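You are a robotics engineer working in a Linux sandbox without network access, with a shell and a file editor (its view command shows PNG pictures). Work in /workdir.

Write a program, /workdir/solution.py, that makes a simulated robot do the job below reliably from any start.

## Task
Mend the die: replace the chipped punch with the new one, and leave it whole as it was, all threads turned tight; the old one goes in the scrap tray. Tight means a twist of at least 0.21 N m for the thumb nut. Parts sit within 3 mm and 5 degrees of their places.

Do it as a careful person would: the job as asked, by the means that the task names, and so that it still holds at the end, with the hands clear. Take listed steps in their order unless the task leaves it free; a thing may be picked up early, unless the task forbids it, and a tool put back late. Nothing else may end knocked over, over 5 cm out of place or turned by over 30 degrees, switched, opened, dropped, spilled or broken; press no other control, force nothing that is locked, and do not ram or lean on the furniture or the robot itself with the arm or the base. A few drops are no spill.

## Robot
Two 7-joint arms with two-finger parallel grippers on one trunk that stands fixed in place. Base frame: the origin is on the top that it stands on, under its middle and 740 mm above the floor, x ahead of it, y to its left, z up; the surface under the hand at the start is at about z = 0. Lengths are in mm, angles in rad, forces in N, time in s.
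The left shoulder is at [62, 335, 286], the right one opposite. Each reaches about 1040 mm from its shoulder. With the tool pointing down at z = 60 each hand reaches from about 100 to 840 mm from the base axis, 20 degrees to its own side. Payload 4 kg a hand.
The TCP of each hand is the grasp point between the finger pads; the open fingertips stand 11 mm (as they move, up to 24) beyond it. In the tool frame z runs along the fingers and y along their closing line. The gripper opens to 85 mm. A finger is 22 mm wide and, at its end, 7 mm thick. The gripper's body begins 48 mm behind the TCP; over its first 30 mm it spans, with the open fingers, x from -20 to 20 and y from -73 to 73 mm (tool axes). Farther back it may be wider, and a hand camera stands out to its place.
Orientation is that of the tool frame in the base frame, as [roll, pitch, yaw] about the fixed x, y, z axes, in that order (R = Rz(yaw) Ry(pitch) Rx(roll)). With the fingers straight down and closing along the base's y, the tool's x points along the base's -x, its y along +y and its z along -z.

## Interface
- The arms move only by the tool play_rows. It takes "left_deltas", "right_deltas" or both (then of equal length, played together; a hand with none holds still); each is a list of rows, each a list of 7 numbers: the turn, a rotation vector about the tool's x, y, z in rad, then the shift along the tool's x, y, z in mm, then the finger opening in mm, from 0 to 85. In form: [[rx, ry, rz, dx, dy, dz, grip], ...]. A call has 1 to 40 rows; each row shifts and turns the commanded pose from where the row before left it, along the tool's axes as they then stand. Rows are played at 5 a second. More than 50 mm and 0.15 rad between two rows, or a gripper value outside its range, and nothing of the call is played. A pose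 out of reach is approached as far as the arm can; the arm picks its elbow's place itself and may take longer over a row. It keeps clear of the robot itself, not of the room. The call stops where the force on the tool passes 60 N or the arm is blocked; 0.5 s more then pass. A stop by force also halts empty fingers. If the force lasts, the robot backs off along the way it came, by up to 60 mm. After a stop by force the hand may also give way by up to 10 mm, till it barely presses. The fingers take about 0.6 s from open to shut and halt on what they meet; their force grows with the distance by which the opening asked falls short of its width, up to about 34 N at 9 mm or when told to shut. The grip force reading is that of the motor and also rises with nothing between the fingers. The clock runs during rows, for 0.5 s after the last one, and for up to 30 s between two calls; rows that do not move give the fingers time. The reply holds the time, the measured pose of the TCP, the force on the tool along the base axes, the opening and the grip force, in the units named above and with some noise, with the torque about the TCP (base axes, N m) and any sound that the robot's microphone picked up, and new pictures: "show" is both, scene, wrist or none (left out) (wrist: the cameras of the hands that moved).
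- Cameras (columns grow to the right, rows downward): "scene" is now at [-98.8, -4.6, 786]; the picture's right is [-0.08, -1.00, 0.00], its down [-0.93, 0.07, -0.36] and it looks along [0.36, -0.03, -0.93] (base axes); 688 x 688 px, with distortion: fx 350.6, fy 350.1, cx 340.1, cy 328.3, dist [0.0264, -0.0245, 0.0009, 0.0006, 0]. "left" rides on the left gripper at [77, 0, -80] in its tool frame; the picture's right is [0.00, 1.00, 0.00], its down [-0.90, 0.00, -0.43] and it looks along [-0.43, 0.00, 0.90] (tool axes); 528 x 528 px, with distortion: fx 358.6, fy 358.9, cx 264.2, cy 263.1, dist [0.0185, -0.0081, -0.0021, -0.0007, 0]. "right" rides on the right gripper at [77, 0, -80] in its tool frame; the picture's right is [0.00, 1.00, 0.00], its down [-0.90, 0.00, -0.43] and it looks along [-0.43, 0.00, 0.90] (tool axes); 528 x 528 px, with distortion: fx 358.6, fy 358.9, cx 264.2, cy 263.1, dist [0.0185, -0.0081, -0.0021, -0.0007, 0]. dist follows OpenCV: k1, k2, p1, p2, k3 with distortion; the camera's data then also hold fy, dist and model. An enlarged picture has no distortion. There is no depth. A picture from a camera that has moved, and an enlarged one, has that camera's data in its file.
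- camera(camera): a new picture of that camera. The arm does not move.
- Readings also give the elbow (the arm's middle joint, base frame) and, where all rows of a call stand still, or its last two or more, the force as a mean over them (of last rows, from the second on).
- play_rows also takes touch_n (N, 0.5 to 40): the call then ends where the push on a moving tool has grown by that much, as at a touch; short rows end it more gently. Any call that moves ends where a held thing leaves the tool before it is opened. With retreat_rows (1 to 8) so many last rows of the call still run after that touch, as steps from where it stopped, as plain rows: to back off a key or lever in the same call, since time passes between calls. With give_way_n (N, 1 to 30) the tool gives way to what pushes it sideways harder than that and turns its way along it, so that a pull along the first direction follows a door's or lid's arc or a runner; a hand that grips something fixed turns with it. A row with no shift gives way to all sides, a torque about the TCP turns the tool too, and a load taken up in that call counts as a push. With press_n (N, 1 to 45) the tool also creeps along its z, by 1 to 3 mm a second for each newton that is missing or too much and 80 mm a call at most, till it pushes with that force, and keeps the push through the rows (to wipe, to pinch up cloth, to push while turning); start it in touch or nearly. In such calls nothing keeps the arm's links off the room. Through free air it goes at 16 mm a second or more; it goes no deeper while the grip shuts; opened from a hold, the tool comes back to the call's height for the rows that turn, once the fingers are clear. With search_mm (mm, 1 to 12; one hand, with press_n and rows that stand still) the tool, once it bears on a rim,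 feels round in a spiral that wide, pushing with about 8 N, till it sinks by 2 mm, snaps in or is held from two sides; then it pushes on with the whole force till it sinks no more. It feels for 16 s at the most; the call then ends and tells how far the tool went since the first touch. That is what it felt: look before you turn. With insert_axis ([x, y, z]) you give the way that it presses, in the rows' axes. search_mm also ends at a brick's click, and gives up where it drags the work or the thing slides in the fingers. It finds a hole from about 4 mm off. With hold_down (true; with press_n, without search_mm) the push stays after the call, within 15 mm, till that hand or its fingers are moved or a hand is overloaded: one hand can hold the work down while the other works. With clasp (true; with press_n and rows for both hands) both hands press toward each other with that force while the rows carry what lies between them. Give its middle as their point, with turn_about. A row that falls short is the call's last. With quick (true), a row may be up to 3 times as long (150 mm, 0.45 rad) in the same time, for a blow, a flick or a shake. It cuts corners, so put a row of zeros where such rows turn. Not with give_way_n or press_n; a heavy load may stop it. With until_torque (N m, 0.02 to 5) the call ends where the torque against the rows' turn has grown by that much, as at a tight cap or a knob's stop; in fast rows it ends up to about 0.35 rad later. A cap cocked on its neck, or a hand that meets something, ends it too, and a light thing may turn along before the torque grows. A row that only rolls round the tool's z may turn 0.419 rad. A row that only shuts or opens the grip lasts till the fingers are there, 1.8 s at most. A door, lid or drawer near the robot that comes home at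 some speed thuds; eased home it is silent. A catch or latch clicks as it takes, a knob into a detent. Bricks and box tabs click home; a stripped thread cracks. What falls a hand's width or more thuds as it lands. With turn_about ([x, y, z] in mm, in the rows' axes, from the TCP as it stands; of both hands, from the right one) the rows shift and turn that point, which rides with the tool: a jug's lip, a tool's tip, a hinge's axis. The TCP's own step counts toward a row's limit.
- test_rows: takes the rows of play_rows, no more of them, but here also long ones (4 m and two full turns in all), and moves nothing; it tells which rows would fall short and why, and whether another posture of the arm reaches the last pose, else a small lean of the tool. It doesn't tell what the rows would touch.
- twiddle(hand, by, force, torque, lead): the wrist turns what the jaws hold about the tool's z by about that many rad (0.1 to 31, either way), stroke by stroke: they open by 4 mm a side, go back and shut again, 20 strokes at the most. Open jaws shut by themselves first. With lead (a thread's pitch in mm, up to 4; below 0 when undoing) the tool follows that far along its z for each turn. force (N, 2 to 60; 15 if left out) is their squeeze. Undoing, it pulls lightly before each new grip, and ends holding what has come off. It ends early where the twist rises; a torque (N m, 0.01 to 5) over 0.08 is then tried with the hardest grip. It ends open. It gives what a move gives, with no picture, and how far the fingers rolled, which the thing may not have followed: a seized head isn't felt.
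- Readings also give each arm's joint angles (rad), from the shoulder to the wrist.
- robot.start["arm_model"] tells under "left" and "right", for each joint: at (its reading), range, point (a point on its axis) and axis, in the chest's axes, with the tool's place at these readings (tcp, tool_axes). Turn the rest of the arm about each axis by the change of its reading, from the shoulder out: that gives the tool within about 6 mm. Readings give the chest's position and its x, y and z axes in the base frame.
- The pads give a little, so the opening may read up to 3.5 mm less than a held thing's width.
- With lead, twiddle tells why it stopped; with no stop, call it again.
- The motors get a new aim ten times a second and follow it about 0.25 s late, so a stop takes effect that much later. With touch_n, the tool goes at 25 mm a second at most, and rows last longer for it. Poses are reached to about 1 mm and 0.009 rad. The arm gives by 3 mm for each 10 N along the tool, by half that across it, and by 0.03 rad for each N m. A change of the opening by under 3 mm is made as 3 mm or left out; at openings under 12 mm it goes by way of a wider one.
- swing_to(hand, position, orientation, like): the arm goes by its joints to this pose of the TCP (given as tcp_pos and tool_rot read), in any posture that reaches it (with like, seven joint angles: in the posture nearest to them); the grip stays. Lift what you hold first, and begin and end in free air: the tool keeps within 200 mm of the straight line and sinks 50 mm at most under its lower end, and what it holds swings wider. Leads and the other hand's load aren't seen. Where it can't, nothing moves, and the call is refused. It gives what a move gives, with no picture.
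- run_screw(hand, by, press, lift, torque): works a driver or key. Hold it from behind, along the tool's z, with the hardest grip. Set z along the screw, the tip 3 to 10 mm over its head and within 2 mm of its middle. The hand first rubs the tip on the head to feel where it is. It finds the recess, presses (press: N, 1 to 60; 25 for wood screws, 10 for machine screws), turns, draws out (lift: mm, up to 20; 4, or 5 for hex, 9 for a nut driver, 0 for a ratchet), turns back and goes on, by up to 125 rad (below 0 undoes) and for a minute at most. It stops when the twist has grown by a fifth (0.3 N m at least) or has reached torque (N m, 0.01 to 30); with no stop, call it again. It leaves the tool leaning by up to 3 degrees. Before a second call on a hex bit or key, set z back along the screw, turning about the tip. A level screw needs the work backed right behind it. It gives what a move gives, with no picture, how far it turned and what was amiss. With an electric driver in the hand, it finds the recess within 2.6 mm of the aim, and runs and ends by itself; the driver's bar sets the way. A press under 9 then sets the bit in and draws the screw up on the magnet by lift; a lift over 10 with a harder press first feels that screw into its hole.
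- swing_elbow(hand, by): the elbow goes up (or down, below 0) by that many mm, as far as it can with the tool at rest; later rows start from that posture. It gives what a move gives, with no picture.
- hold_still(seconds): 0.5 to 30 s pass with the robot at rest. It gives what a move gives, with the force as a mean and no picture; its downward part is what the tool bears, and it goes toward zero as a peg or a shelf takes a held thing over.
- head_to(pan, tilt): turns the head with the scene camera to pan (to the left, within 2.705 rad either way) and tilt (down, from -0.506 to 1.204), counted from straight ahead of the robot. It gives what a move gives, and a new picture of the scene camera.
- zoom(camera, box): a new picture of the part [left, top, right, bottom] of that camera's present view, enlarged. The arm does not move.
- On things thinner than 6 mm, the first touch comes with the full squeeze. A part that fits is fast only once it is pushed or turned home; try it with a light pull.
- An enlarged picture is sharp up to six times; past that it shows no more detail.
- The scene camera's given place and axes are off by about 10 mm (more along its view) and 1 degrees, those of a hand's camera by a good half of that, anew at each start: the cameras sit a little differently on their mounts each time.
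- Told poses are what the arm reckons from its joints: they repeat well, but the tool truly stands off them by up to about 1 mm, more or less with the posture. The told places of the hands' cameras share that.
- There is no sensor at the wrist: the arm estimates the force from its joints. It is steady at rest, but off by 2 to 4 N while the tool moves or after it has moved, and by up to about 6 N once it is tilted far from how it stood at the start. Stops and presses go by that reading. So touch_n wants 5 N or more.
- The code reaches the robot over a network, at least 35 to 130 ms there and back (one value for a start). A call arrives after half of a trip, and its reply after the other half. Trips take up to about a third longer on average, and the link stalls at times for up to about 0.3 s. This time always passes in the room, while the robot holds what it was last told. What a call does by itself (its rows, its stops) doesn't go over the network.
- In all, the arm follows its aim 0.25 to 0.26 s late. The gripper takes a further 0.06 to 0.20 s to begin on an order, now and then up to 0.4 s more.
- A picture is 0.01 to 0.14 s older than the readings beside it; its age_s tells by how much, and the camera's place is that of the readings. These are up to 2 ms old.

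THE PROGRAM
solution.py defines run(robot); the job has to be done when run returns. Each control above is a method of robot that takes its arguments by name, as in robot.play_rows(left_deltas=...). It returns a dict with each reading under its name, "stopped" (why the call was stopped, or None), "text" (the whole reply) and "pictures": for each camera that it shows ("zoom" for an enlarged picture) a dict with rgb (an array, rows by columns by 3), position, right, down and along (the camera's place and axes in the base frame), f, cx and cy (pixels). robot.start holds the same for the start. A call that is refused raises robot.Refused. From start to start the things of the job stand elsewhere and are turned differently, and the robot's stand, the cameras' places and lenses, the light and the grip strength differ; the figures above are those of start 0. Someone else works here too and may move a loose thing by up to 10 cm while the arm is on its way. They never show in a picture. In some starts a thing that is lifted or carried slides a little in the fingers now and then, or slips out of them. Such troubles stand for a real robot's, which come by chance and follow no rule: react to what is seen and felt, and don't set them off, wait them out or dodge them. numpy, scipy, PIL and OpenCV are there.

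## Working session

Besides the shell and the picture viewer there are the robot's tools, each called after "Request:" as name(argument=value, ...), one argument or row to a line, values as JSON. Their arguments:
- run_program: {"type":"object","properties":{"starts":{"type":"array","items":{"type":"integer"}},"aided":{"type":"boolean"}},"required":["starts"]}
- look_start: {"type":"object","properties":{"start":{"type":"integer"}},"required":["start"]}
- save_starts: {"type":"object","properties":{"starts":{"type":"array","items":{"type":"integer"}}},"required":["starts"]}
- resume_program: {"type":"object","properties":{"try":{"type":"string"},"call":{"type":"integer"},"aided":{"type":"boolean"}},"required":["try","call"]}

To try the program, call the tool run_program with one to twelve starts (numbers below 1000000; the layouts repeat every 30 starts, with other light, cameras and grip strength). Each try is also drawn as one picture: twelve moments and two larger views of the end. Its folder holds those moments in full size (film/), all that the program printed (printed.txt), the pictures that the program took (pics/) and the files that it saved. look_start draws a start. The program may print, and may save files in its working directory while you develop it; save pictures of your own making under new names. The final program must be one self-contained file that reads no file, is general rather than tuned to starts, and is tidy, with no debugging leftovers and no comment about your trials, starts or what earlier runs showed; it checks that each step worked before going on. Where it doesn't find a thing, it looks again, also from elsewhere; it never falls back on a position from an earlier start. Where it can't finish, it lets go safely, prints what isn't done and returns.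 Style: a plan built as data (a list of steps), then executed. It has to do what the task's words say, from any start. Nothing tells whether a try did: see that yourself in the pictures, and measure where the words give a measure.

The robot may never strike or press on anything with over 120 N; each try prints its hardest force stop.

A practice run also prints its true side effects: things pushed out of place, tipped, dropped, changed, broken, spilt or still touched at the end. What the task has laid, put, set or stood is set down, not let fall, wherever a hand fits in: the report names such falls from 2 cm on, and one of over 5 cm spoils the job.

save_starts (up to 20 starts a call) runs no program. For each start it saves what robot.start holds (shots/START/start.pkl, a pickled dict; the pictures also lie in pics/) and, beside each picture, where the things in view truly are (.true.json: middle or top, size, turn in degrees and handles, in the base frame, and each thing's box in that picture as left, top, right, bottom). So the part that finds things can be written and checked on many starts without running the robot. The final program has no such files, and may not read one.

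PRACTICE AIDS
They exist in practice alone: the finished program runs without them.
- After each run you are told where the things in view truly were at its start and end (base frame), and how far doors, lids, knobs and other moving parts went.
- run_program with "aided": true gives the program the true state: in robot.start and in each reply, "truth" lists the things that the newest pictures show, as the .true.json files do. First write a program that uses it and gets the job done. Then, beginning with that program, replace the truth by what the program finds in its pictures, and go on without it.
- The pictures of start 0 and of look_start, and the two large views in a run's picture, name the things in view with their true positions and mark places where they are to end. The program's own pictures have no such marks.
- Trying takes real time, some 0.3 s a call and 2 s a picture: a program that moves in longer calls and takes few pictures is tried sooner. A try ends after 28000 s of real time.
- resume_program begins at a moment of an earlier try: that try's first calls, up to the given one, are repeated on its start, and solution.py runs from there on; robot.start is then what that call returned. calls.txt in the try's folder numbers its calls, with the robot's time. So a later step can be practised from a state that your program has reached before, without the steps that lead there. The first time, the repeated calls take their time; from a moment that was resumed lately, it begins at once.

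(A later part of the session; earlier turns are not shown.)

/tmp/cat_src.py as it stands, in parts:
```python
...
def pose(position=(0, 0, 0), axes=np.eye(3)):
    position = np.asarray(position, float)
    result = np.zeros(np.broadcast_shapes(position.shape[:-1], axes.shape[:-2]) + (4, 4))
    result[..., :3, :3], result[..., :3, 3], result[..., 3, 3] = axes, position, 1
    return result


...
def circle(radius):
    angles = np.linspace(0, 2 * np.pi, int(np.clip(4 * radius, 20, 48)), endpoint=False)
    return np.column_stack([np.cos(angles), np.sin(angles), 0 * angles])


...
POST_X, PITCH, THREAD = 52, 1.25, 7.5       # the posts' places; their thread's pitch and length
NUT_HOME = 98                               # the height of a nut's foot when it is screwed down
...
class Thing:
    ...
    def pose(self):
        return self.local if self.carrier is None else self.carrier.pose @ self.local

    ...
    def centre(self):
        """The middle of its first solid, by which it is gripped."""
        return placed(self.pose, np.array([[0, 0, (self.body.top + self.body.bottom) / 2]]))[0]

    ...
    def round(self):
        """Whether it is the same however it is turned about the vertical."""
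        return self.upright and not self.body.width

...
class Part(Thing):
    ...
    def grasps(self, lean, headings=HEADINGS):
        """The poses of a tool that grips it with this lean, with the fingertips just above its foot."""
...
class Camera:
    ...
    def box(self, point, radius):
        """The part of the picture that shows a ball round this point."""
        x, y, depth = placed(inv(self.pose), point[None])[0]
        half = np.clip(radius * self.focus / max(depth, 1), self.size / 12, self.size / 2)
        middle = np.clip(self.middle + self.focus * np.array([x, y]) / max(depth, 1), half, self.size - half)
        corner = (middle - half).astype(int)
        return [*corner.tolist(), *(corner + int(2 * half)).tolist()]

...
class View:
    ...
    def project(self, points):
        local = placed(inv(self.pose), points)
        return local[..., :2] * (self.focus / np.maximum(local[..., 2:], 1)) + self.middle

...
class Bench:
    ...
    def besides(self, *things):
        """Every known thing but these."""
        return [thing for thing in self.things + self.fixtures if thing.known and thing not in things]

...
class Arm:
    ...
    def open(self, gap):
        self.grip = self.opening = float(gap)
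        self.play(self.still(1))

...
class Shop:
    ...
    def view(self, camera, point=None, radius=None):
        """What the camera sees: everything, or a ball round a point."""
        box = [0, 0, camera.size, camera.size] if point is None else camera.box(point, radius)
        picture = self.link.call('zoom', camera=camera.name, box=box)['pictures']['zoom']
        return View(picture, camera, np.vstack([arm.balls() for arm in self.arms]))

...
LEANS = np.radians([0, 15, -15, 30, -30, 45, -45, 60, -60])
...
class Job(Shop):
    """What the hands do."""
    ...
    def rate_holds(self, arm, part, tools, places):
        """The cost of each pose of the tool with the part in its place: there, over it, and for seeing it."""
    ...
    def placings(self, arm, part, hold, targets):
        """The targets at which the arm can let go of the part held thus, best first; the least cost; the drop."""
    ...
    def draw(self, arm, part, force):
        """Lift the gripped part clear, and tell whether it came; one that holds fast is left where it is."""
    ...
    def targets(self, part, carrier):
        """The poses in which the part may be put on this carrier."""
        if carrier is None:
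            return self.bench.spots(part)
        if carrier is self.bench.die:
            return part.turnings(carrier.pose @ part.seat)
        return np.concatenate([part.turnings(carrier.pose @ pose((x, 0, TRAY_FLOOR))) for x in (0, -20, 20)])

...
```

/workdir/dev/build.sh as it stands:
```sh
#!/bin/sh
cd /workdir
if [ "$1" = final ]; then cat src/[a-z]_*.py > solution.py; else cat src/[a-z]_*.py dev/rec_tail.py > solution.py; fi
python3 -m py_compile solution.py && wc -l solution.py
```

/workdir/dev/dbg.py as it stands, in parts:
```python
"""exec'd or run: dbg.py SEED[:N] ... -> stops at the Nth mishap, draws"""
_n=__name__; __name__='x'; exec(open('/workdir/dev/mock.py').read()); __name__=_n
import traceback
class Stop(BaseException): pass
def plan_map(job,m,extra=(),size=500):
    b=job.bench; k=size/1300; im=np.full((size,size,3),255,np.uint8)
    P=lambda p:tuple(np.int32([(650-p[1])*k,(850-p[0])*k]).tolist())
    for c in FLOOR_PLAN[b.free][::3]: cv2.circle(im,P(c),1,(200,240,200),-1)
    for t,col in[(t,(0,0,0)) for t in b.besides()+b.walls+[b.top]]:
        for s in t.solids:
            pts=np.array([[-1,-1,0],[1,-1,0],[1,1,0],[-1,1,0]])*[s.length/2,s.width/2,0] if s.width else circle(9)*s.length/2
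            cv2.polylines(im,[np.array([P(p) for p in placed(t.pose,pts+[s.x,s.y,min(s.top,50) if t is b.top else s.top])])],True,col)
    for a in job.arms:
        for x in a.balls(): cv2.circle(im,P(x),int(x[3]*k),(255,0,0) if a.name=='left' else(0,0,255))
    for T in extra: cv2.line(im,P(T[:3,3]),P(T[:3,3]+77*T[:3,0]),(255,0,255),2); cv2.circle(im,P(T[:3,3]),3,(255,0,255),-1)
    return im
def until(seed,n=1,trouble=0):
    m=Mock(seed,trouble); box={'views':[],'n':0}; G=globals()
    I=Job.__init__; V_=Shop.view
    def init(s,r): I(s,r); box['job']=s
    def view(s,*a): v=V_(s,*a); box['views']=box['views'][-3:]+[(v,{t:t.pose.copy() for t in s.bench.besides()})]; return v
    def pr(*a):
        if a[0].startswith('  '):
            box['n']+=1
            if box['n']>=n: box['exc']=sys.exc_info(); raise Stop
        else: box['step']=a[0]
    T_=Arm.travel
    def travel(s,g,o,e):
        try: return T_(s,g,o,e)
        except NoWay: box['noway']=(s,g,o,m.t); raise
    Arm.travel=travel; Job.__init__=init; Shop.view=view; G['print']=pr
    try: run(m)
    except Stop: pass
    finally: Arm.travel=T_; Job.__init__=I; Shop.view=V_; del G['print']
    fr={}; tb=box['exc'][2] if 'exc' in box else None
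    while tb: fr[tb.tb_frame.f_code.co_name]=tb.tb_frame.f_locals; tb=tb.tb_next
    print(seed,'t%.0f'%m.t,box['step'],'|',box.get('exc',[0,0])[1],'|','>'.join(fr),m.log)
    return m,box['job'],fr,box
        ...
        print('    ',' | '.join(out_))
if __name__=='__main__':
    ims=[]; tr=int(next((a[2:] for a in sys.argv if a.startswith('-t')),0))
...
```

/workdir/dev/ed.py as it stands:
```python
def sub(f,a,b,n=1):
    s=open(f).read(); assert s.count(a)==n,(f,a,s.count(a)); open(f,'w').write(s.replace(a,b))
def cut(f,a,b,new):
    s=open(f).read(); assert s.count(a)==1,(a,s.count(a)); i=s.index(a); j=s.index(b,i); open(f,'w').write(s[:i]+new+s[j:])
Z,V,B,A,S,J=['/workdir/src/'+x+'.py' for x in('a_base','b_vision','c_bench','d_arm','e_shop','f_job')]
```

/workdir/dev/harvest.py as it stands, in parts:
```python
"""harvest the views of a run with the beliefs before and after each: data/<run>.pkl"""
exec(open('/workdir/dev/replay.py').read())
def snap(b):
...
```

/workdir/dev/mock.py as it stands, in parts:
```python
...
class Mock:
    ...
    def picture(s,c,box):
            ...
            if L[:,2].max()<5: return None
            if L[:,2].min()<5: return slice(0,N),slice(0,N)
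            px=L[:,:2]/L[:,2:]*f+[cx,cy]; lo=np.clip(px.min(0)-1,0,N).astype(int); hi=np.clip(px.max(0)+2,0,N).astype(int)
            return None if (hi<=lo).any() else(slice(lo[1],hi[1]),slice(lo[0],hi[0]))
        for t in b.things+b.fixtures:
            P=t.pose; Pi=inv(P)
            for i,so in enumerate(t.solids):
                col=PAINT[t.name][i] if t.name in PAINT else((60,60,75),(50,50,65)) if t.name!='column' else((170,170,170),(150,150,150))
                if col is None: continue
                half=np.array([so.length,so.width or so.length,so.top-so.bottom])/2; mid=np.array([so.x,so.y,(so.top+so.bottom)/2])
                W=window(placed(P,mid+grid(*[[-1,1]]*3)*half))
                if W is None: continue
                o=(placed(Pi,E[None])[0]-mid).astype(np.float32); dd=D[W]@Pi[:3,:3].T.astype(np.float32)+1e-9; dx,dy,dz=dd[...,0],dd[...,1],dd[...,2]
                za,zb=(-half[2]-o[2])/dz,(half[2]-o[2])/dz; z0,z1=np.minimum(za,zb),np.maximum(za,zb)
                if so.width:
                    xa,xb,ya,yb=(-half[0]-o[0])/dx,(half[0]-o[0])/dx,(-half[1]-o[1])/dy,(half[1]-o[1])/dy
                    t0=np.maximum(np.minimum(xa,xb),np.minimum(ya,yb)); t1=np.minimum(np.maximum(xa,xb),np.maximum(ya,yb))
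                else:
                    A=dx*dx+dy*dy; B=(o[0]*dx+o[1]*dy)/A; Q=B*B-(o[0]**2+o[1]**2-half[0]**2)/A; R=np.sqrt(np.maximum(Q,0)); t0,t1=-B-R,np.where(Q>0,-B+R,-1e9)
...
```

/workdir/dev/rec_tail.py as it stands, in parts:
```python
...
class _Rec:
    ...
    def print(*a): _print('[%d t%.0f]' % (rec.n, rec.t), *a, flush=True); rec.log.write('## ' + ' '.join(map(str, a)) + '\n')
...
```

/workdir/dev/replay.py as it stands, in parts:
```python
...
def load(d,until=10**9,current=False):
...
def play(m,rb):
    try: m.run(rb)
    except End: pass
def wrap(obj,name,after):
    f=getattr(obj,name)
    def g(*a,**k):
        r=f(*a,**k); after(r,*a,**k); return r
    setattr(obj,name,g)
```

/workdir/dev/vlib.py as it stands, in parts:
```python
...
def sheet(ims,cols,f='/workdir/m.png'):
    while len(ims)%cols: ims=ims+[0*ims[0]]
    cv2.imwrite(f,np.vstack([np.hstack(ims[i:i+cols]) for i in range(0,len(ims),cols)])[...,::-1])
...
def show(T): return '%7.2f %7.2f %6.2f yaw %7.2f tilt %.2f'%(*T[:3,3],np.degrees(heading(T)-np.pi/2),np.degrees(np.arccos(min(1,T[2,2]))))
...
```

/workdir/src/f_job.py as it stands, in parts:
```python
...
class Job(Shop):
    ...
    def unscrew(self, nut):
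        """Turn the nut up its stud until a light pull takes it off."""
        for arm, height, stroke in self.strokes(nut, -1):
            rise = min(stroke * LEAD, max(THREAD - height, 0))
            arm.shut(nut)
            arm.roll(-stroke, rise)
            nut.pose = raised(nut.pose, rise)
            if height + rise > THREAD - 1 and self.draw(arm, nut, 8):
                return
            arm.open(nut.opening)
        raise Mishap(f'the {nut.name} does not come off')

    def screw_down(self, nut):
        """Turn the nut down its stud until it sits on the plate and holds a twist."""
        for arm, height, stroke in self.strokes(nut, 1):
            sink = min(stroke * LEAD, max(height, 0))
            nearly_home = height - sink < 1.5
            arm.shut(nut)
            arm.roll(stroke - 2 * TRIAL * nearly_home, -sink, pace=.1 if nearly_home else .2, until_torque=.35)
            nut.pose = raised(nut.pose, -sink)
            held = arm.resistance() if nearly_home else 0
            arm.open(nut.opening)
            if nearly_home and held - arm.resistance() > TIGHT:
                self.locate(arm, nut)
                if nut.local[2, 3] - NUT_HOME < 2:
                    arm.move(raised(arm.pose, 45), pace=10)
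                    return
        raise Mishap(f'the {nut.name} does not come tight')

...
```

View /workdir/m.png

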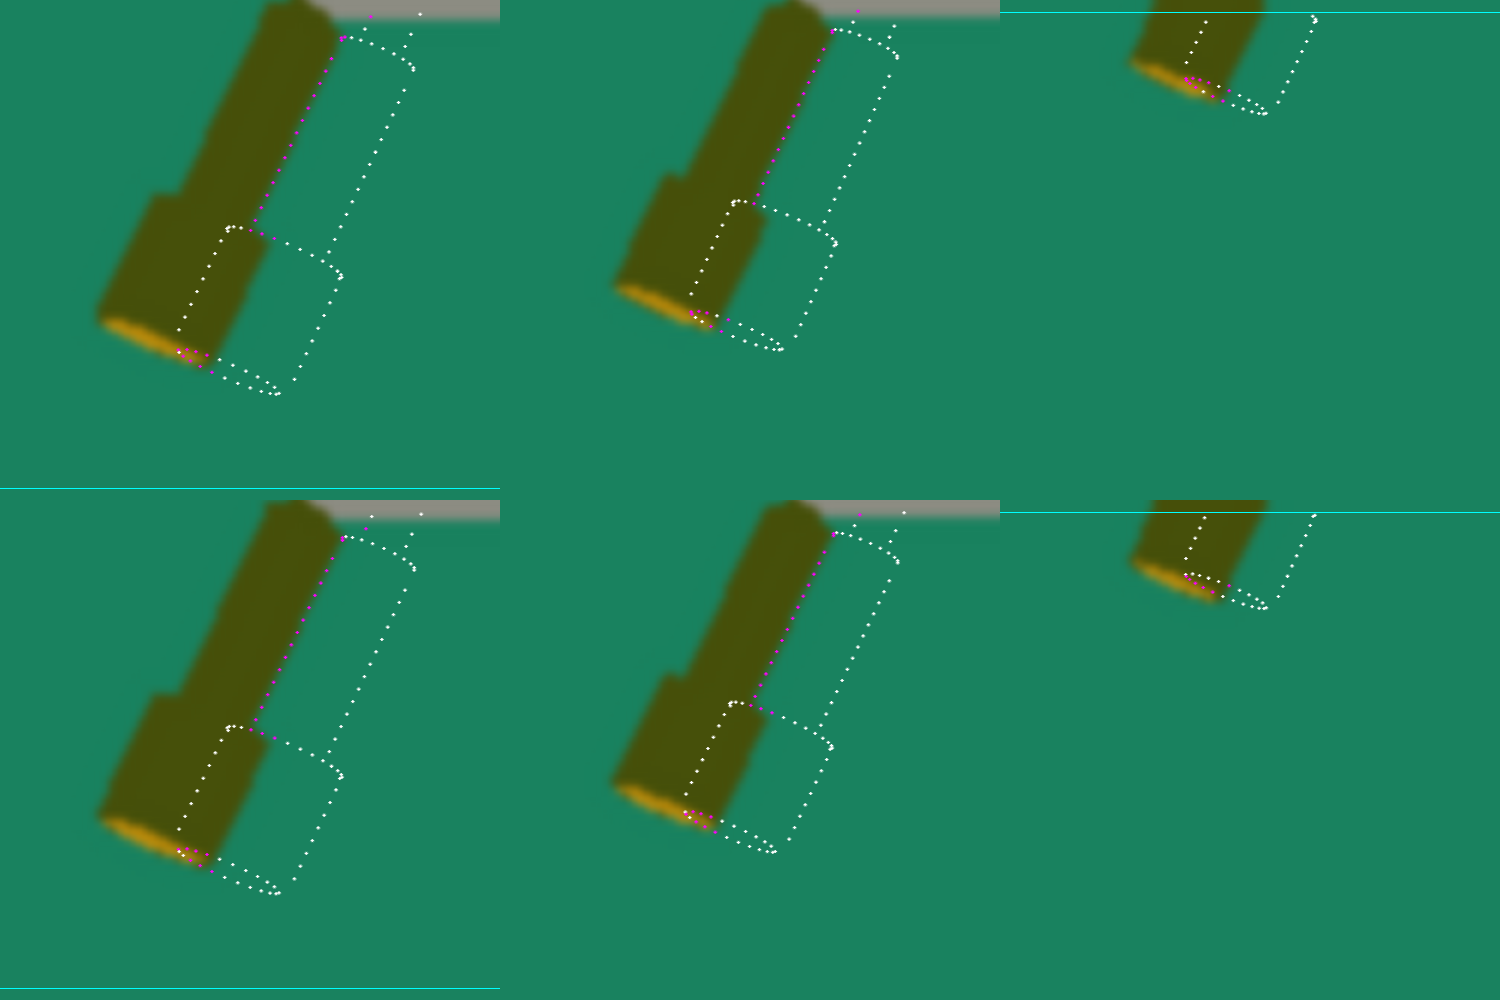

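```bash
cd /workdir && python3 - <<'EOF'
exec(open('dev/ed.py').read())
sub('dev/mock.py',"                if col is None: continue\n","                if col is None: continue\n                if not t.upright and t.body.colour=='gold': col=(col[0],(130,105,12))\n")
EOF
OMP_NUM_THREADS=1 timeout 500 python3 dev/mock.py 14 -v 2>&1 | tail -40 | cut -c1-400
```

```text
look round
take stock of the bench
find the scrap tray
find the new punch
unscrew the first nut
unscrew the second nut
lift off the shank plate
lift off the backing plate
put the chipped punch in the scrap tray
put in the new punch
   MOCK 649 LOADHIT new punch rack
put back the backing plate
put back the shank plate
screw the first nut on tight
screw the second nut on tight
  the second nut does not come tight
take the hands away
The die is mended.
14 ok [] t 1419 real 66 {'zoom': 180, 'swing': 96, 'test': 52, 'play': 606} [(649, 'LOADHIT new punch rack')] []
```

```bash
cd /workdir && cat > /tmp/d14.py <<'EOF'
import builtins
_n=__name__; __name__='x'; exec(open('/workdir/dev/dbg.py').read())
S=Job.strokes
def strokes(s,nut,way):
    for a,h,st in S(s,nut,way):
        if way>0 and nut.name=='second nut': builtins.print(a.name,'h %.2f true %.2f wound %.2f stroke %.2f'%(h,M[0].h[M[0].b.nuts[1]],M[0].wound[M[0].b.nuts[1]],st),M[0].h.values())
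        yield a,h,st
Job.strokes=strokes
I0=Mock.__init__; M=[]
def i(s,*a): I0(s,*a); M.append(s)
Mock.__init__=i
until(14)
EOF
OMP_NUM_THREADS=1 python3 /tmp/d14.py | cut -c1-150 | tail -40
```

```text
left h 7.53 true 0.00 wound 0.40 stroke 2.40 dict_values([7.5, np.float64(0.0)])
left h 7.07 true 0.00 wound 0.40 stroke 2.40 dict_values([np.float64(7.022535170724319), np.float64(0.0)])
left h 6.64 true 0.00 wound 0.40 stroke 2.40 dict_values([np.float64(6.545070341448637), np.float64(0.0)])
left h 6.18 true 0.00 wound 0.40 stroke 2.40 dict_values([np.float64(6.067605512172956), np.float64(0.0)])
left h 5.73 true 0.00 wound 0.40 stroke 2.40 dict_values([np.float64(5.590140682897275), np.float64(0.0)])
left h 5.28 true 0.00 wound 0.40 stroke 2.40 dict_values([np.float64(5.112675853621593), np.float64(0.0)])
left h 4.85 true 0.00 wound 0.40 stroke 2.40 dict_values([np.float64(4.635211024345912), np.float64(0.0)])
left h 4.40 true 0.00 wound 0.40 stroke 2.40 dict_values([np.float64(4.157746195070231), np.float64(0.0)])
left h 3.94 true 0.00 wound 0.40 stroke 2.40 dict_values([np.float64(3.6802813657945452), np.float64(0.0)])
left h 3.48 true 0.00 wound 0.40 stroke 2.40 dict_values([np.float64(3.202816536518858), np.float64(0.0)])
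left h 3.03 true 0.00 wound 0.40 stroke 2.40 dict_values([np.float64(2.725351707243171), np.float64(0.0)])
left h 3.60 true 0.00 wound 0.40 stroke 2.40 dict_values([np.float64(2.247886877967484), np.float64(0.0)])
left h 3.93 true 0.00 wound 0.40 stroke 2.40 dict_values([np.float64(1.7704220486917968), np.float64(0.0)])
left h 3.49 true 0.00 wound 0.40 stroke 2.40 dict_values([np.float64(1.2929572194161096), np.float64(0.0)])
left h 3.19 true 0.00 wound 0.40 stroke 2.40 dict_values([np.float64(0.8154923901404232), np.float64(0.0)])
left h 2.86 true 0.00 wound 0.40 stroke 2.40 dict_values([np.float64(0.33802756086473723), np.float64(0.0)])
left h 2.52 true 0.00 wound 0.40 stroke 2.40 dict_values([np.float64(0.0), np.float64(0.0)])
left h 2.52 true 0.00 wound 0.40 stroke 2.40 dict_values([np.float64(0.0), np.float64(0.0)])
left h 2.48 true 0.00 wound 0.40 stroke 2.40 dict_values([np.float64(0.0), np.float64(0.0)])
left h 2.52 true 0.00 wound 0.40 stroke 2.40 dict_values([np.float64(0.0), np.float64(0.0)])
left h 2.52 true 0.00 wound 0.40 stroke 2.40 dict_values([np.float64(0.0), np.float64(0.0)])
left h 2.52 true 0.00 wound 0.40 stroke 2.40 dict_values([np.float64(0.0), np.float64(0.0)])
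left h 2.52 true 0.00 wound 0.40 stroke 2.40 dict_values([np.float64(0.0), np.float64(0.0)])
left h 2.48 true 0.00 wound 0.40 stroke 2.40 dict_values([np.float64(0.0), np.float64(0.0)])
left h 2.52 true 0.00 wound 0.40 stroke 2.40 dict_values([np.float64(0.0), np.float64(0.0)])
left h 2.52 true 0.00 wound 0.40 stroke 2.40 dict_values([np.float64(0.0), np.float64(0.0)])
left h 2.52 true 0.00 wound 0.40 stroke 2.40 dict_values([np.float64(0.0), np.float64(0.0)])
left h 2.52 true 0.00 wound 0.40 stroke 2.40 dict_values([np.float64(0.0), np.float64(0.0)])
left h 2.48 true 0.00 wound 0.40 stroke 2.40 dict_values([np.float64(0.0), np.float64(0.0)])
left h 2.52 true 0.00 wound 0.40 stroke 2.40 dict_values([np.float64(0.0), np.float64(0.0)])
left h 2.48 true 0.00 wound 0.40 stroke 2.40 dict_values([np.float64(0.0), np.float64(0.0)])
14 t1376 screw the second nut on tight | the second nut does not come tight | perform>put_on>screw_down [(649, 'LOADHIT new punch rack')]
```

```bash
cd /workdir && python3 - <<'EOF'
exec(open('dev/ed.py').read())
sub(J,"if height + rise > THREAD - 1 and","if height + rise > THREAD - 2.5 and")
sub(J,"nearly_home = height - sink < 1.5","nearly_home = height - sink < 3")
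sub(J,"if nut.local[2, 3] - NUT_HOME < 2:","if nut.local[2, 3] - NUT_HOME < 3.5:")
EOF
dev/build.sh; (export OMP_NUM_THREADS=1 OPENBLAS_NUM_THREADS=1; nohup python3 dev/mock.py $(seq 0 29) -t0 > /tmp/all0.txt 2>&1 &)
```

```text
1757 solution.py
```

Request:
run_program(
  starts=[1,2,14,4,19,23],
  aided=true,
)

```text
start 1: the program ran to its end; ended at 1256 s after 782 calls; force stops 0; side effects: none; picture: runs/014_start1/film.png
truly, at the start (base frame, mm): die base middle [207.0, -202.0, 57.0], turned -90.0 degrees; punch plate middle [207.0, -202.0, 65.0], turned -90.0 degrees; punch middle [284.0, -321.0, 22.0], turned -177.0 degrees; backing plate middle [207.0, -202.0, 79.0], turned -90.0 degrees; shank plate middle [207.0, -202.0, 106.0], turned -90.0 degrees; thumb nut middle [207.0, -150.0, 105.0], turned -90.0 degrees; thumb nut middle [206.0, -254.0, 105.0], turned -90.0 degrees; scrap tray top [344.0, -570.0, 4.0], turned -32.0 degrees; scrap tray middle [344.0, -570.0, 13.0], turned -32.0 degrees; leaflet middle [448.0, -91.0, 133.0], turned -49.0 degrees
truly, at the end (base frame, mm): die base middle [207.0, -203.0, 57.0], turned -90.0 degrees; die spring middle [207.0, -255.0, 40.0], turned -90.0 degrees; punch plate middle [207.0, -203.0, 65.0], turned -90.0 degrees; backing plate middle [207.0, -202.0, 79.0], turned -90.0 degrees; shank plate middle [207.0, -203.0, 106.0], turned -90.0 degrees; thumb nut middle [207.0, -151.0, 105.0], turned -17.0 degrees; thumb nut middle [207.0, -255.0, 105.0], turned -18.0 degrees; chipped punch middle [348.0, -575.0, 26.0], turned 148.0 degrees; scrap tray top [344.0, -570.0, 4.0], turned -32.0 degrees; leaflet middle [448.0, -91.0, 133.0], turned -49.0 degrees
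[0 t0] look round
[10 t24] take stock of the bench
[31 t66] find the scrap tray
[31 t66] find the new punch
[47 t80] unscrew the first nut
[139 t255] unscrew the second nut
[235 t436] lift off the shank plate
[270 t481] lift off the backing plate
[294 t515]   there is no room for the backing plate after all
[312 t534] put the chipped punch in the scrap tray
[372 t623] put in the new punch
[404 t667] put back the backing plate
[437 t713] put back the shank plate
[473 t763] screw the first nut on tight
[614 t997] screw the second nut on tight
[779 t1250] take the hands away
[782 t1256] The die is mended.

start 2: the program ran to its end; ended at 1679 s after 1173 calls; force stops 0; side effects: none; picture: runs/014_start2/film.png
truly, at the start (base frame, mm): die base middle [62.0, -154.0, 57.0], turned 67.0 degrees; punch plate middle [62.0, -154.0, 65.0], turned 67.0 degrees; punch middle [238.0, -82.0, 22.0], turned -140.0 degrees; backing plate middle [62.0, -154.0, 79.0], turned 67.0 degrees; shank plate middle [62.0, -154.0, 106.0], turned 67.0 degrees; thumb nut middle [42.0, -202.0, 105.0], turned 67.0 degrees; thumb nut middle [82.0, -106.0, 105.0], turned 67.0 degrees; scrap tray top [127.0, 150.0, 4.0], turned 100.0 degrees
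truly, at the end (base frame, mm): die base middle [62.0, -153.0, 57.0], turned 67.0 degrees; punch plate middle [62.0, -153.0, 65.0], turned 67.0 degrees; punch middle [62.0, -153.0, 62.0], turned 167.0 degrees; backing plate middle [62.0, -153.0, 79.0], turned 67.0 degrees; shank plate middle [62.0, -153.0, 106.0], turned 67.0 degrees; thumb nut middle [42.0, -201.0, 105.0], turned 5.0 degrees; thumb nut middle [82.0, -105.0, 105.0], turned 117.0 degrees; chipped punch middle [133.0, 129.0, 26.0], turned -49.0 degrees; scrap tray top [127.0, 150.0, 4.0], turned 100.0 degrees
[0 t0] look round
[11 t24] take stock of the bench
[36 t69] find the scrap tray
[36 t69] find the new punch
[55 t87] unscrew the first nut
[242 t352] unscrew the second nut
[336 t530] lift off the shank plate
[376 t580] lift off the backing plate
[417 t635] put the chipped punch in the scrap tray
[444 t677]   the scrap tray has moved
[458 t693] put in the new punch
[484 t729] put back the backing plate
[516 t774] put back the shank plate
[563 t833] screw the first nut on tight
[925 t1300] screw the second nut on tight
[1169 t1669] take the hands away
[1173 t1678] The die is mended.

start 14: the program ran to its end; ended at 786 s after 498 calls; force stops 0; side effects: sd punch is still touched; picture: runs/014_start14/film.png
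truly, at the start (base frame, mm): die base middle [21.0, -149.0, 57.0], turned 98.0 degrees; punch plate middle [21.0, -149.0, 65.0], turned 98.0 degrees; punch middle [-14.0, 156.0, 6.0], turned -55.0 degrees; backing plate middle [21.0, -149.0, 79.0], turned 98.0 degrees; shank plate middle [21.0, -149.0, 106.0], turned 98.0 degrees; thumb nut middle [29.0, -200.0, 105.0], turned 98.0 degrees; thumb nut middle [14.0, -97.0, 105.0], turned 98.0 degrees; scrap tray top [185.0, -70.0, 4.0], turned -96.0 degrees
truly, at the end (base frame, mm): die base middle [22.0, -149.0, 57.0], turned 98.0 degrees; punch plate middle [21.0, -149.0, 65.0], turned 98.0 degrees; pilot pin middle [25.0, -170.0, 62.0], turned 98.0 degrees; pilot pin middle [18.0, -127.0, 62.0], turned 98.0 degrees; punch middle [64.0, 602.0, 346.0], turned 71.0 degrees; backing plate middle [241.0, -342.0, 9.0], turned 60.0 degrees; shank plate middle [220.0, -243.0, 18.0], turned 60.0 degrees; thumb nut middle [-60.0, -282.0, 8.0], turned 105.0 degrees; thumb nut middle [141.0, -201.0, 8.0], turned -125.0 degrees; chipped punch middle [184.0, -90.0, 26.0], turned 115.0 degrees; scrap tray top [185.0, -70.0, 4.0], turned -96.0 degrees
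[0 t0] look round
[11 t24] take stock of the bench
[36 t72] find the scrap tray
[36 t72] find the new punch
[57 t98] unscrew the first nut
[175 t304] unscrew the second nut
[355 t565] lift off the shank plate
[389 t611] lift off the backing plate
[430 t670] put the chipped punch in the scrap tray
[459 t712] put in the new punch
[477 t744]   the left arm finds no way there
[479 t751]   the new punch cannot be put there as it is held
[480 t751]   the new punch cannot be put there as it is held
[481 t751]   the left arm finds no way there
[482 t751]   the new punch cannot be put there as it is held
[483 t751]   the new punch cannot be put there as it is held
[484 t751]   the left arm finds no way there
[485 t751]   the new punch cannot be put there as it is held
[486 t751]   the new punch cannot be put there as it is held
[487 t751]   the left arm finds no way there
[488 t751]   the left arm finds no way there
[489 t751]   the left arm finds no way there
[498 t786] Not done: put in the new punch; put back the backing plate; put back the shank plate; screw the first nut on tight; screw the second nut on tight; take the hands away.

start 4: the program ran to its end; ended at 1330 s after 789 calls; force stops 0; side effects: none; picture: runs/014_start4/film.png
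truly, at the start (base frame, mm): die base middle [250.0, 141.0, 57.0], turned -141.0 degrees; die spring middle [290.0, 174.0, 40.0], turned -141.0 degrees; die spring middle [209.0, 109.0, 40.0], turned -141.0 degrees; punch plate middle [250.0, 141.0, 65.0], turned -141.0 degrees; punch middle [152.0, -29.0, 22.0], turned -41.0 degrees; backing plate middle [250.0, 141.0, 79.0], turned -141.0 degrees; shank plate middle [250.0, 141.0, 106.0], turned -141.0 degrees; thumb nut middle [290.0, 174.0, 105.0], turned -141.0 degrees; thumb nut middle [209.0, 109.0, 105.0], turned -141.0 degrees; scrap tray top [50.0, -175.0, 4.0], turned -113.0 degrees; leaflet middle [503.0, 275.0, 133.0], turned -78.0 degrees
truly, at the end (base frame, mm): die base middle [250.0, 142.0, 57.0], turned -141.0 degrees; die spring middle [290.0, 174.0, 40.0], turned -141.0 degrees; die spring middle [209.0, 109.0, 40.0], turned -141.0 degrees; punch plate middle [250.0, 142.0, 65.0], turned -141.0 degrees; backing plate middle [249.0, 142.0, 79.0], turned -141.0 degrees; shank plate middle [249.0, 142.0, 106.0], turned -141.0 degrees; thumb nut middle [290.0, 175.0, 105.0], turned -74.0 degrees; thumb nut middle [209.0, 109.0, 105.0], turned -37.0 degrees; chipped punch middle [48.0, -177.0, 26.0], turned 67.0 degrees; scrap tray top [50.0, -175.0, 4.0], turned -113.0 degrees
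[0 t0] look round
[11 t24] take stock of the bench
[37 t70] find the scrap tray
[37 t70] find the new punch
[56 t93] unscrew the first nut
[142 t262] unscrew the second nut
[232 t439] lift off the shank plate
[265 t479] lift off the backing plate
[300 t527] put the chipped punch in the scrap tray
[353 t616] put in the new punch
[379 t655] put back the backing plate
[432 t743] put back the shank plate
[484 t813] screw the first nut on tight
[654 t1087] screw the second nut on tight
[785 t1322] take the hands away
[789 t1330] The die is mended.

start 19: the program ran to its end; ended at 741 s after 428 calls; force stops 0; side effects: none; picture: runs/014_start19/film.png
truly, at the start (base frame, mm): die base middle [149.0, -222.0, 57.0], turned -46.0 degrees; punch plate middle [149.0, -222.0, 65.0], turned -46.0 degrees; punch middle [397.0, -436.0, 22.0], turned 76.0 degrees; backing plate middle [149.0, -222.0, 79.0], turned -46.0 degrees; shank plate middle [149.0, -222.0, 106.0], turned -46.0 degrees; thumb nut middle [113.0, -184.0, 105.0], turned -46.0 degrees; thumb nut middle [185.0, -259.0, 105.0], turned -46.0 degrees; scrap tray top [252.0, -383.0, 4.0], turned 31.0 degrees; leaflet middle [302.0, -18.0, 133.0], turned -40.0 degrees; scrap tray middle [252.0, -383.0, 13.0], turned 31.0 degrees
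truly, at the end (base frame, mm): die base middle [149.0, -221.0, 57.0], turned -46.0 degrees; die spring middle [185.0, -258.0, 40.0], turned -46.0 degrees; punch plate middle [150.0, -221.0, 65.0], turned -46.0 degrees; pilot pin middle [134.0, -205.0, 62.0], turned -46.0 degrees; pilot pin middle [165.0, -237.0, 62.0], turned -46.0 degrees; punch middle [397.0, -436.0, 22.0], turned 76.0 degrees; backing plate middle [341.0, -261.0, 9.0], turned -14.0 degrees; shank plate middle [0.0, -201.0, 18.0], turned -134.0 degrees; thumb nut middle [259.0, -202.0, 8.0], turned 152.0 degrees; thumb nut middle [200.0, -142.0, 8.0], turned -87.0 degrees; chipped punch middle [253.0, -385.0, 26.0], turned 93.0 degrees; scrap tray top [252.0, -383.0, 4.0], turned 31.0 degrees; leaflet middle [302.0, -18.0, 133.0], turned -40.0 degrees
[0 t0] look round
[10 t24] take stock of the bench
[33 t68] find the scrap tray
[33 t68] find the new punch
[50 t83] unscrew the first nut
[185 t303] unscrew the second nut
[316 t514] lift off the shank plate
[352 t562] lift off the backing plate
[388 t612] put the chipped punch in the scrap tray
[424 t673] put in the new punch
[424 t673]   no hold brings the new punch there
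[425 t707]   no hold brings the new punch there
[425 t707]   no hold brings the new punch there
[425 t707]   no hold brings the new punch there
[425 t707]   no hold brings the new punch there
[425 t707]   no hold brings the new punch there
[425 t707]   no hold brings the new punch there
[425 t707]   no hold brings the new punch there
[425 t707]   no hold brings the new punch there
[425 t707]   no hold brings the new punch there
[428 t741] Not done: put in the new punch; put back the backing plate; put back the shank plate; screw the first nut on tight; screw the second nut on tight; take the hands away.

start 23: the program ran to its end; ended at 1616 s after 1022 calls; force stops 0; side effects: none; picture: runs/014_start23/film.png
truly, at the start (base frame, mm): die base middle [107.0, -149.0, 57.0], turned 80.0 degrees; punch plate middle [107.0, -149.0, 65.0], turned 80.0 degrees; punch middle [39.0, 192.0, 22.0], turned -33.0 degrees; backing plate middle [107.0, -149.0, 79.0], turned 80.0 degrees; shank plate middle [107.0, -149.0, 106.0], turned 80.0 degrees; thumb nut middle [97.0, -200.0, 105.0], turned 80.0 degrees; thumb nut middle [116.0, -98.0, 105.0], turned 80.0 degrees; scrap tray top [211.0, 98.0, 4.0], turned 127.0 degrees
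truly, at the end (base frame, mm): die base middle [106.0, -149.0, 57.0], turned 80.0 degrees; die spring middle [115.0, -98.0, 40.0], turned 80.0 degrees; punch plate middle [106.0, -149.0, 65.0], turned 80.0 degrees; backing plate middle [107.0, -149.0, 79.0], turned 80.0 degrees; shank plate middle [106.0, -149.0, 106.0], turned 80.0 degrees; thumb nut middle [97.0, -200.0, 105.0], turned 131.0 degrees; thumb nut middle [115.0, -98.0, 105.0], turned 87.0 degrees; chipped punch middle [226.0, 73.0, 26.0], turned 97.0 degrees; scrap tray top [211.0, 98.0, 4.0], turned 127.0 degrees
[0 t0] look round
[11 t24] take stock of the bench
[36 t71] find the scrap tray
[36 t71] find the new punch
[57 t97] unscrew the first nut
[235 t372] unscrew the second nut
[333 t562] lift off the shank plate
[368 t610] lift off the backing plate
[410 t668] put the chipped punch in the scrap tray
[440 t712] put in the new punch
[500 t816] put back the backing plate
[552 t898] put back the shank plate
[592 t952] screw the first nut on tight
[831 t1292] screw the second nut on tight
[841 t1311]   the second nut has moved
[1017 t1606] take the hands away
[1022 t1616] The die is mended.
```

```bash
cd /workdir; cut -c1-330 /tmp/all0.txt | sed "s/{'zoom.*play': [0-9]*}//"; ls runs/014_start1; cat dev/replay.py
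```

```text
0 ok [] t 1191 real 85  [] []
1 ok [] t 1179 real 88  [] []
2 ok [] t 1408 real 62  [] []
3 ok [] t 1156 real 69  [] ['the scrap tray has moved']
4 ok [] t 1209 real 69  [] []
5 ok [] t 1243 real 65  [] []
6 ok [] t 1208 real 63  [] []
7 ok [] t 1385 real 72  [] []
8 BAD ['new punch', 'second nut'] t 192 real 62 {'zoom': 30, 'play': 52, 'swing': 20, 'test': 11} [(182, 'SHORT right 0.007')] ['the right hand met something', 'neither hand gets at the first nut', 'neither hand gets at the first nut', 'neither hand gets at the first nut', 'neither hand gets at the first nut']
9 ok [] t 1191 real 67  [] []
10 ok [] t 1147 real 68  [] ['the scrap tray has moved']
11 ok [] t 1221 real 66  [] []
12 BAD ['new punch', 'first nut'] t 358 real 56  [(348, 'SHORT right 0.005'), (351, 'SHORT right 0.006')] ['the right hand met something', 'neither hand gets at the second nut', 'neither hand gets at the second nut', 'neither hand gets at the second nut', 'neither hand gets at th
13 ok [] t 1228 real 59  [] []
14 ok [] t 1358 real 65  [(658, 'LOADHIT new punch rack')] []
15 ok [] t 1148 real 59  [] []
16 ok [] t 1159 real 59  [(735, 'blocked first nut')] ['the scrap tray has moved']
17 ok [] t 1233 real 59  [] []
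18 ok [] t 1223 real 57  [] []
19 ok [] t 1236 real 59  [(638, 'touch die')] []
20 ok [] t 1166 real 65  [] []
21 ok [] t 1200 real 59  [] []
22 ok [] t 1294 real 73  [] []
23 ok [] t 1390 real 76  [] []
24 ok [] t 1121 real 68  [] []
25 ok [] t 1204 real 63  [] []
26 ok [] t 1286 real 63  [] []
27 ok [] t 1283 real 61  [] []
28 ok [] t 1216 real 63  [] []
29 ok [] t 1207 real 64  [] []
calls.txt
film
film.png
log.txt
pics
printed.txt
rec.pkl
solution.py
"""usage: exec(open('dev/replay.py').read()); G,rb=load('runs/012_start1'); patch G; rb.play(until)"""
import sys,pickle,glob,os,re,time,numpy as np,cv2,copy
np.set_printoptions(precision=2,suppress=True,linewidth=200)
class Refused(Exception): pass
class End(BaseException): pass
def records(d):
    R=[]; f=open(d+'/rec.pkl','rb')
    while True:
        try: R.append(pickle.load(f))
        except EOFError: break
    files=sorted(glob.glob(d+'/pics/*.png'),key=lambda p:(int(os.path.basename(p).split('_')[0]),p)); i=0
    for name,k,r in R:
        if isinstance(r,dict):
            for c in sorted(r['pictures']):
                assert files[i].endswith(c+'.png'),(files[i],c); r['pictures'][c]['file']=files[i]; i+=1
    return R
def loaded(r):
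    r=dict(r); P={}
    for c,p in r['pictures'].items():
        rgb=np.ascontiguousarray(cv2.imread(p['file'])[...,::-1]); assert int(rgb.sum())==p['rgb'][1]; P[c]={**p,'rgb':rgb}
    r['pictures']=P; return r
class Replay:
    Refused=Refused
    def __init__(s,d,until=10**9):
        s.R=records(d); s.n=0; s.start=loaded(s.R[0][2]); s.until=until; s.truth={}; s.diverged=None
    def __getattr__(s,name):
        def call(**k):
            if s.n>=s.until or s.n+1>=len(s.R): raise End()
            nm,kk,r=s.R[s.n+1]
            if nm!=name: print('DIVERGED at',s.n+1,nm,name); raise End()
            s.n+=1
            if isinstance(r,str): raise Refused(r)
            s.truth=r.get('truth',s.truth); return loaded(r)
        return call
def load(d,until=10**9,current=False):
    src=''.join(open(f).read() for f in sorted(glob.glob('/workdir/src/[a-z]_*.py'))) if current else open(d+'/solution.py').read().split('# ---- DEV RECORDER')[0]
    import types; m=types.ModuleType('sol'); sys.modules['sol']=m; open('/tmp/replay_src.py','w').write(src); exec(compile(src,'/tmp/replay_src.py','exec'),m.__dict__)
    rb=Replay(d,until); m.print=lambda *a:print('[%d]'%rb.n,*a)
    v=open('/workdir/dev/vlib.py').read(); exec('import pickle,json\n'+v[v.index('def undist'):],m.__dict__)
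    J=m.Job.__init__
    def init(s,r): J(s,r); rb.__dict__['job']=s
    m.Job.__init__=init
    return m,rb
def play(m,rb):
    try: m.run(rb)
    except End: pass
def wrap(obj,name,after):
    f=getattr(obj,name)
    def g(*a,**k):
        r=f(*a,**k); after(r,*a,**k); return r
    setattr(obj,name,g)
```

View /workdir/runs/014_start19/film.png

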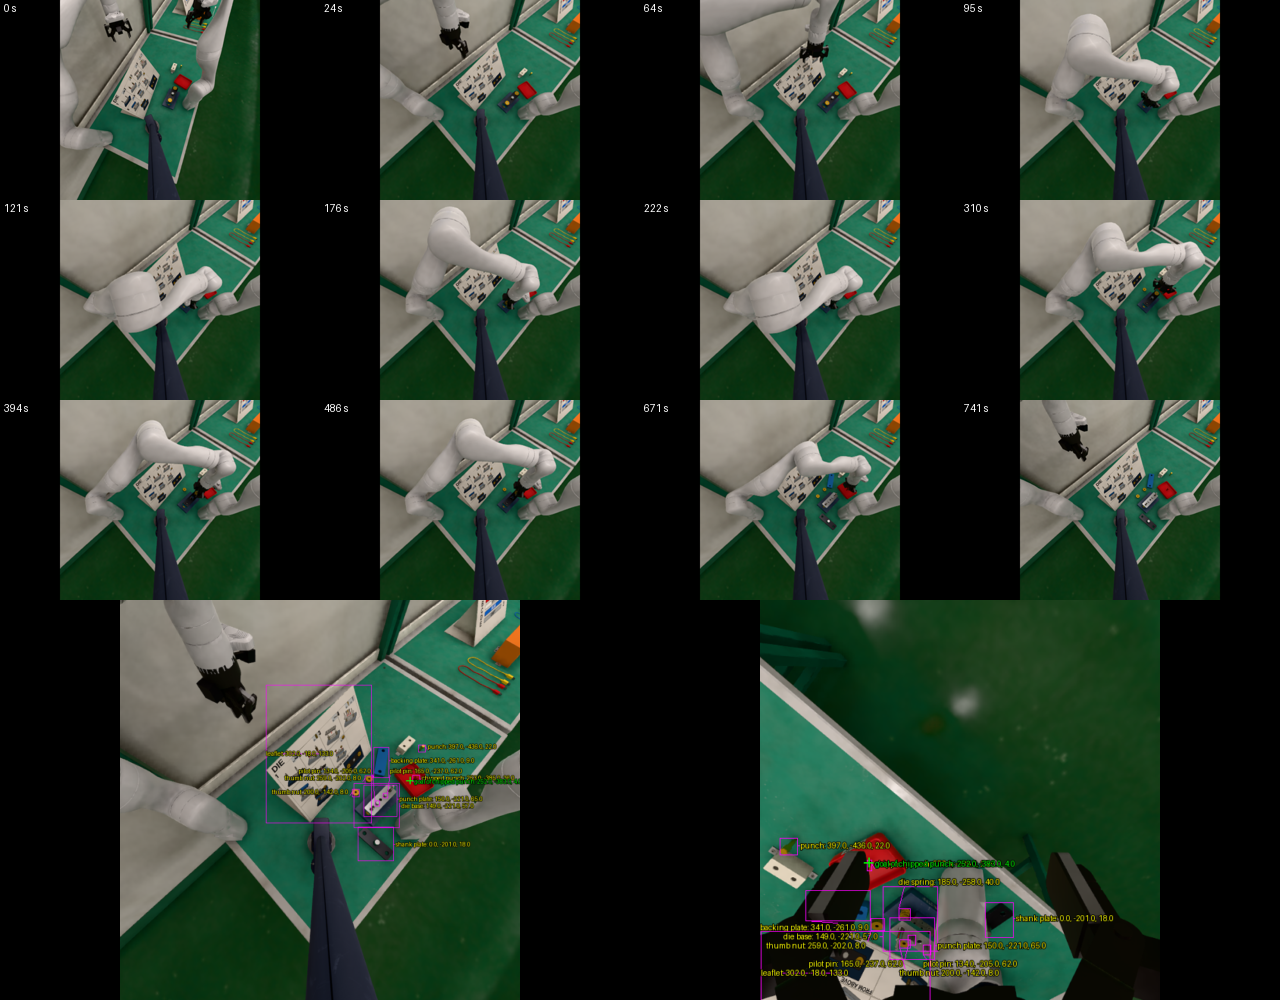

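```bash
cd /workdir && cat > dev/rdbg.py <<'EOF'
"""exec; state(run, call) -> m (module), job at the first mishap at or after that call"""
exec(open('/workdir/dev/replay.py').read())
class Halt(BaseException): pass
def state(d,call,current=False):
    m,rb=load('/workdir/runs/'+d,current=current); box={}
    def pr(*a):
        if rb.n>=call: box['exc']=sys.exc_info(); print('halt',rb.n,*a); raise Halt
    m.print=pr
    try: play(m,rb)
    except Halt: pass
    del m.print
    src=open('/workdir/dev/dbg.py').read(); exec(src[src.index('def plan_map'):src.index('def until')]+src[src.index('def why'):src.index("if __name__=='__main__'")],m.__dict__)
    fr={}; tb=box['exc'][2] if box.get('exc') else None
    while tb: fr[tb.tb_frame.f_code.co_name]=tb.tb_frame.f_locals; tb=tb.tb_next
    return m,rb.job,rb,fr
EOF
cat > /tmp/r19.py <<'EOF'
exec(open('/workdir/dev/rdbg.py').read())
m,job,rb,fr=state('014_start19',424); b=job.bench; p=b.new_punch
for t in b.things: print(t.name,t.known,t.doubt,m.show(t.pose))
print(len(b.walls))
T=job.targets(p,b.die)
for arm in job.arms:
  for lean in m.LEANS[:7]:
    g=p.grasps(lean); c=job.rate_holds(arm,p,g,np.broadcast_to(p.pose,g.shape)); hold=m.inv(g[0])@p.pose
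    print(arm.name,round(np.degrees(lean)),'take',np.isfinite(c).sum(),'place',len(job.placings(arm,p,hold,T)[0]))
m.sheet([m.plan_map(job,None,size=800)],1)
EOF
OMP_NUM_THREADS=1 python3 /tmp/r19.py
```

```text
halt 424 put in the new punch
die True 1  149.80 -220.20  -0.00 yaw  -46.59 tilt 0.00
leaflet True 10  282.32  -37.47 132.50 yaw  -39.26 tilt 63.03
scrap tray True 1  252.26 -382.29   0.00 yaw   30.27 tilt 0.00
rack True 1  399.16 -365.16  -0.00 yaw  -45.49 tilt 0.00
first nut True 1  259.19 -201.60  -0.00 yaw -254.77 tilt 0.00
second nut True 1  199.56 -141.18   0.00 yaw -134.77 tilt 0.00
shank plate True 1    0.33 -200.10  -0.00 yaw -134.38 tilt 0.00
backing plate True 1  341.22 -260.31   0.00 yaw  -14.72 tilt 0.00
chipped punch True 1  253.03 -383.39   4.00 yaw -269.73 tilt 0.00
new punch True 1  302.45 -110.22  -0.00 yaw    0.00 tilt 0.00
1
left 0 take 0 place 2
left 15 take 0 place 2
left -15 take 0 place 2
left 30 take 0 place 2
left -30 take 0 place 2
left 45 take 0 place 1
left -45 take 0 place 1
right 0 take 0 place 0
right 15 take 0 place 0
right -15 take 0 place 0
right 30 take 0 place 2
right -30 take 0 place 2
right 45 take 0 place 1
right -45 take 0 place 1
```

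View /workdir/m.png

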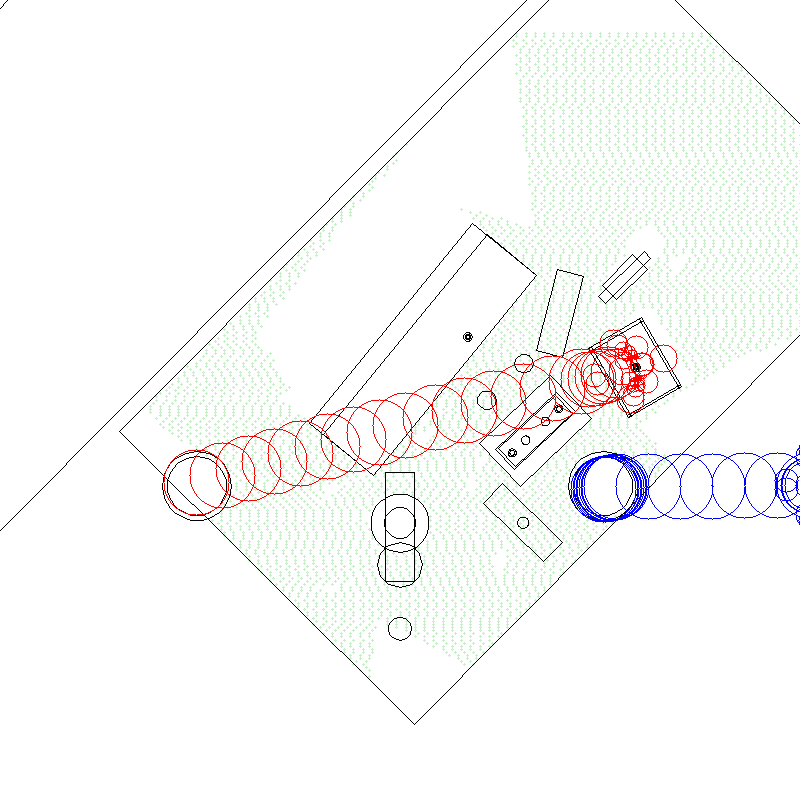

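```bash
cd /workdir && cat > /tmp/r19.py <<'EOF'
exec(open('/workdir/dev/replay.py').read())
m,rb=load('/workdir/runs/014_start19',until=426); ims=[]
def after(r,b,thing,view):
    if thing is b.new_punch:
        print(rb.n,'cands',[(round(s,2),w[:3,3].round()) for s,w in r])
        for s,w in r:
            p0=thing.pose; thing.pose=w; o=b.besides(thing); im=m.draw(view,[thing,b.leaflet],o[:0]); c=view.project(thing.centre[None])[0]; cv2.circle(im,tuple(np.int32(c)),25,(255,0,0),2); ims.append(cv2.resize(im,(500,500))); thing.pose=p0
wrap(m.Bench,'candidates',after)
def a2(r,b,thing,view):
    if thing in(b.new_punch,b.leaflet):
        print(rb.n,'confirm',thing.name,r,thing.pose[:3,3])
wrap(m.Bench,'confirm',a2)
def a3(r,b,thing,where,doubt): print(rb.n,'enter',thing.name,m.show(where),doubt)
wrap(m.Bench,'enter',a3)
play(m,rb); m.sheet(ims[:6],3)
EOF
OMP_NUM_THREADS=1 python3 /tmp/r19.py
```

```text
Still running in the background as job /tmp/bash_jobs.1000/3737b4596b50 (pid 4901).
```

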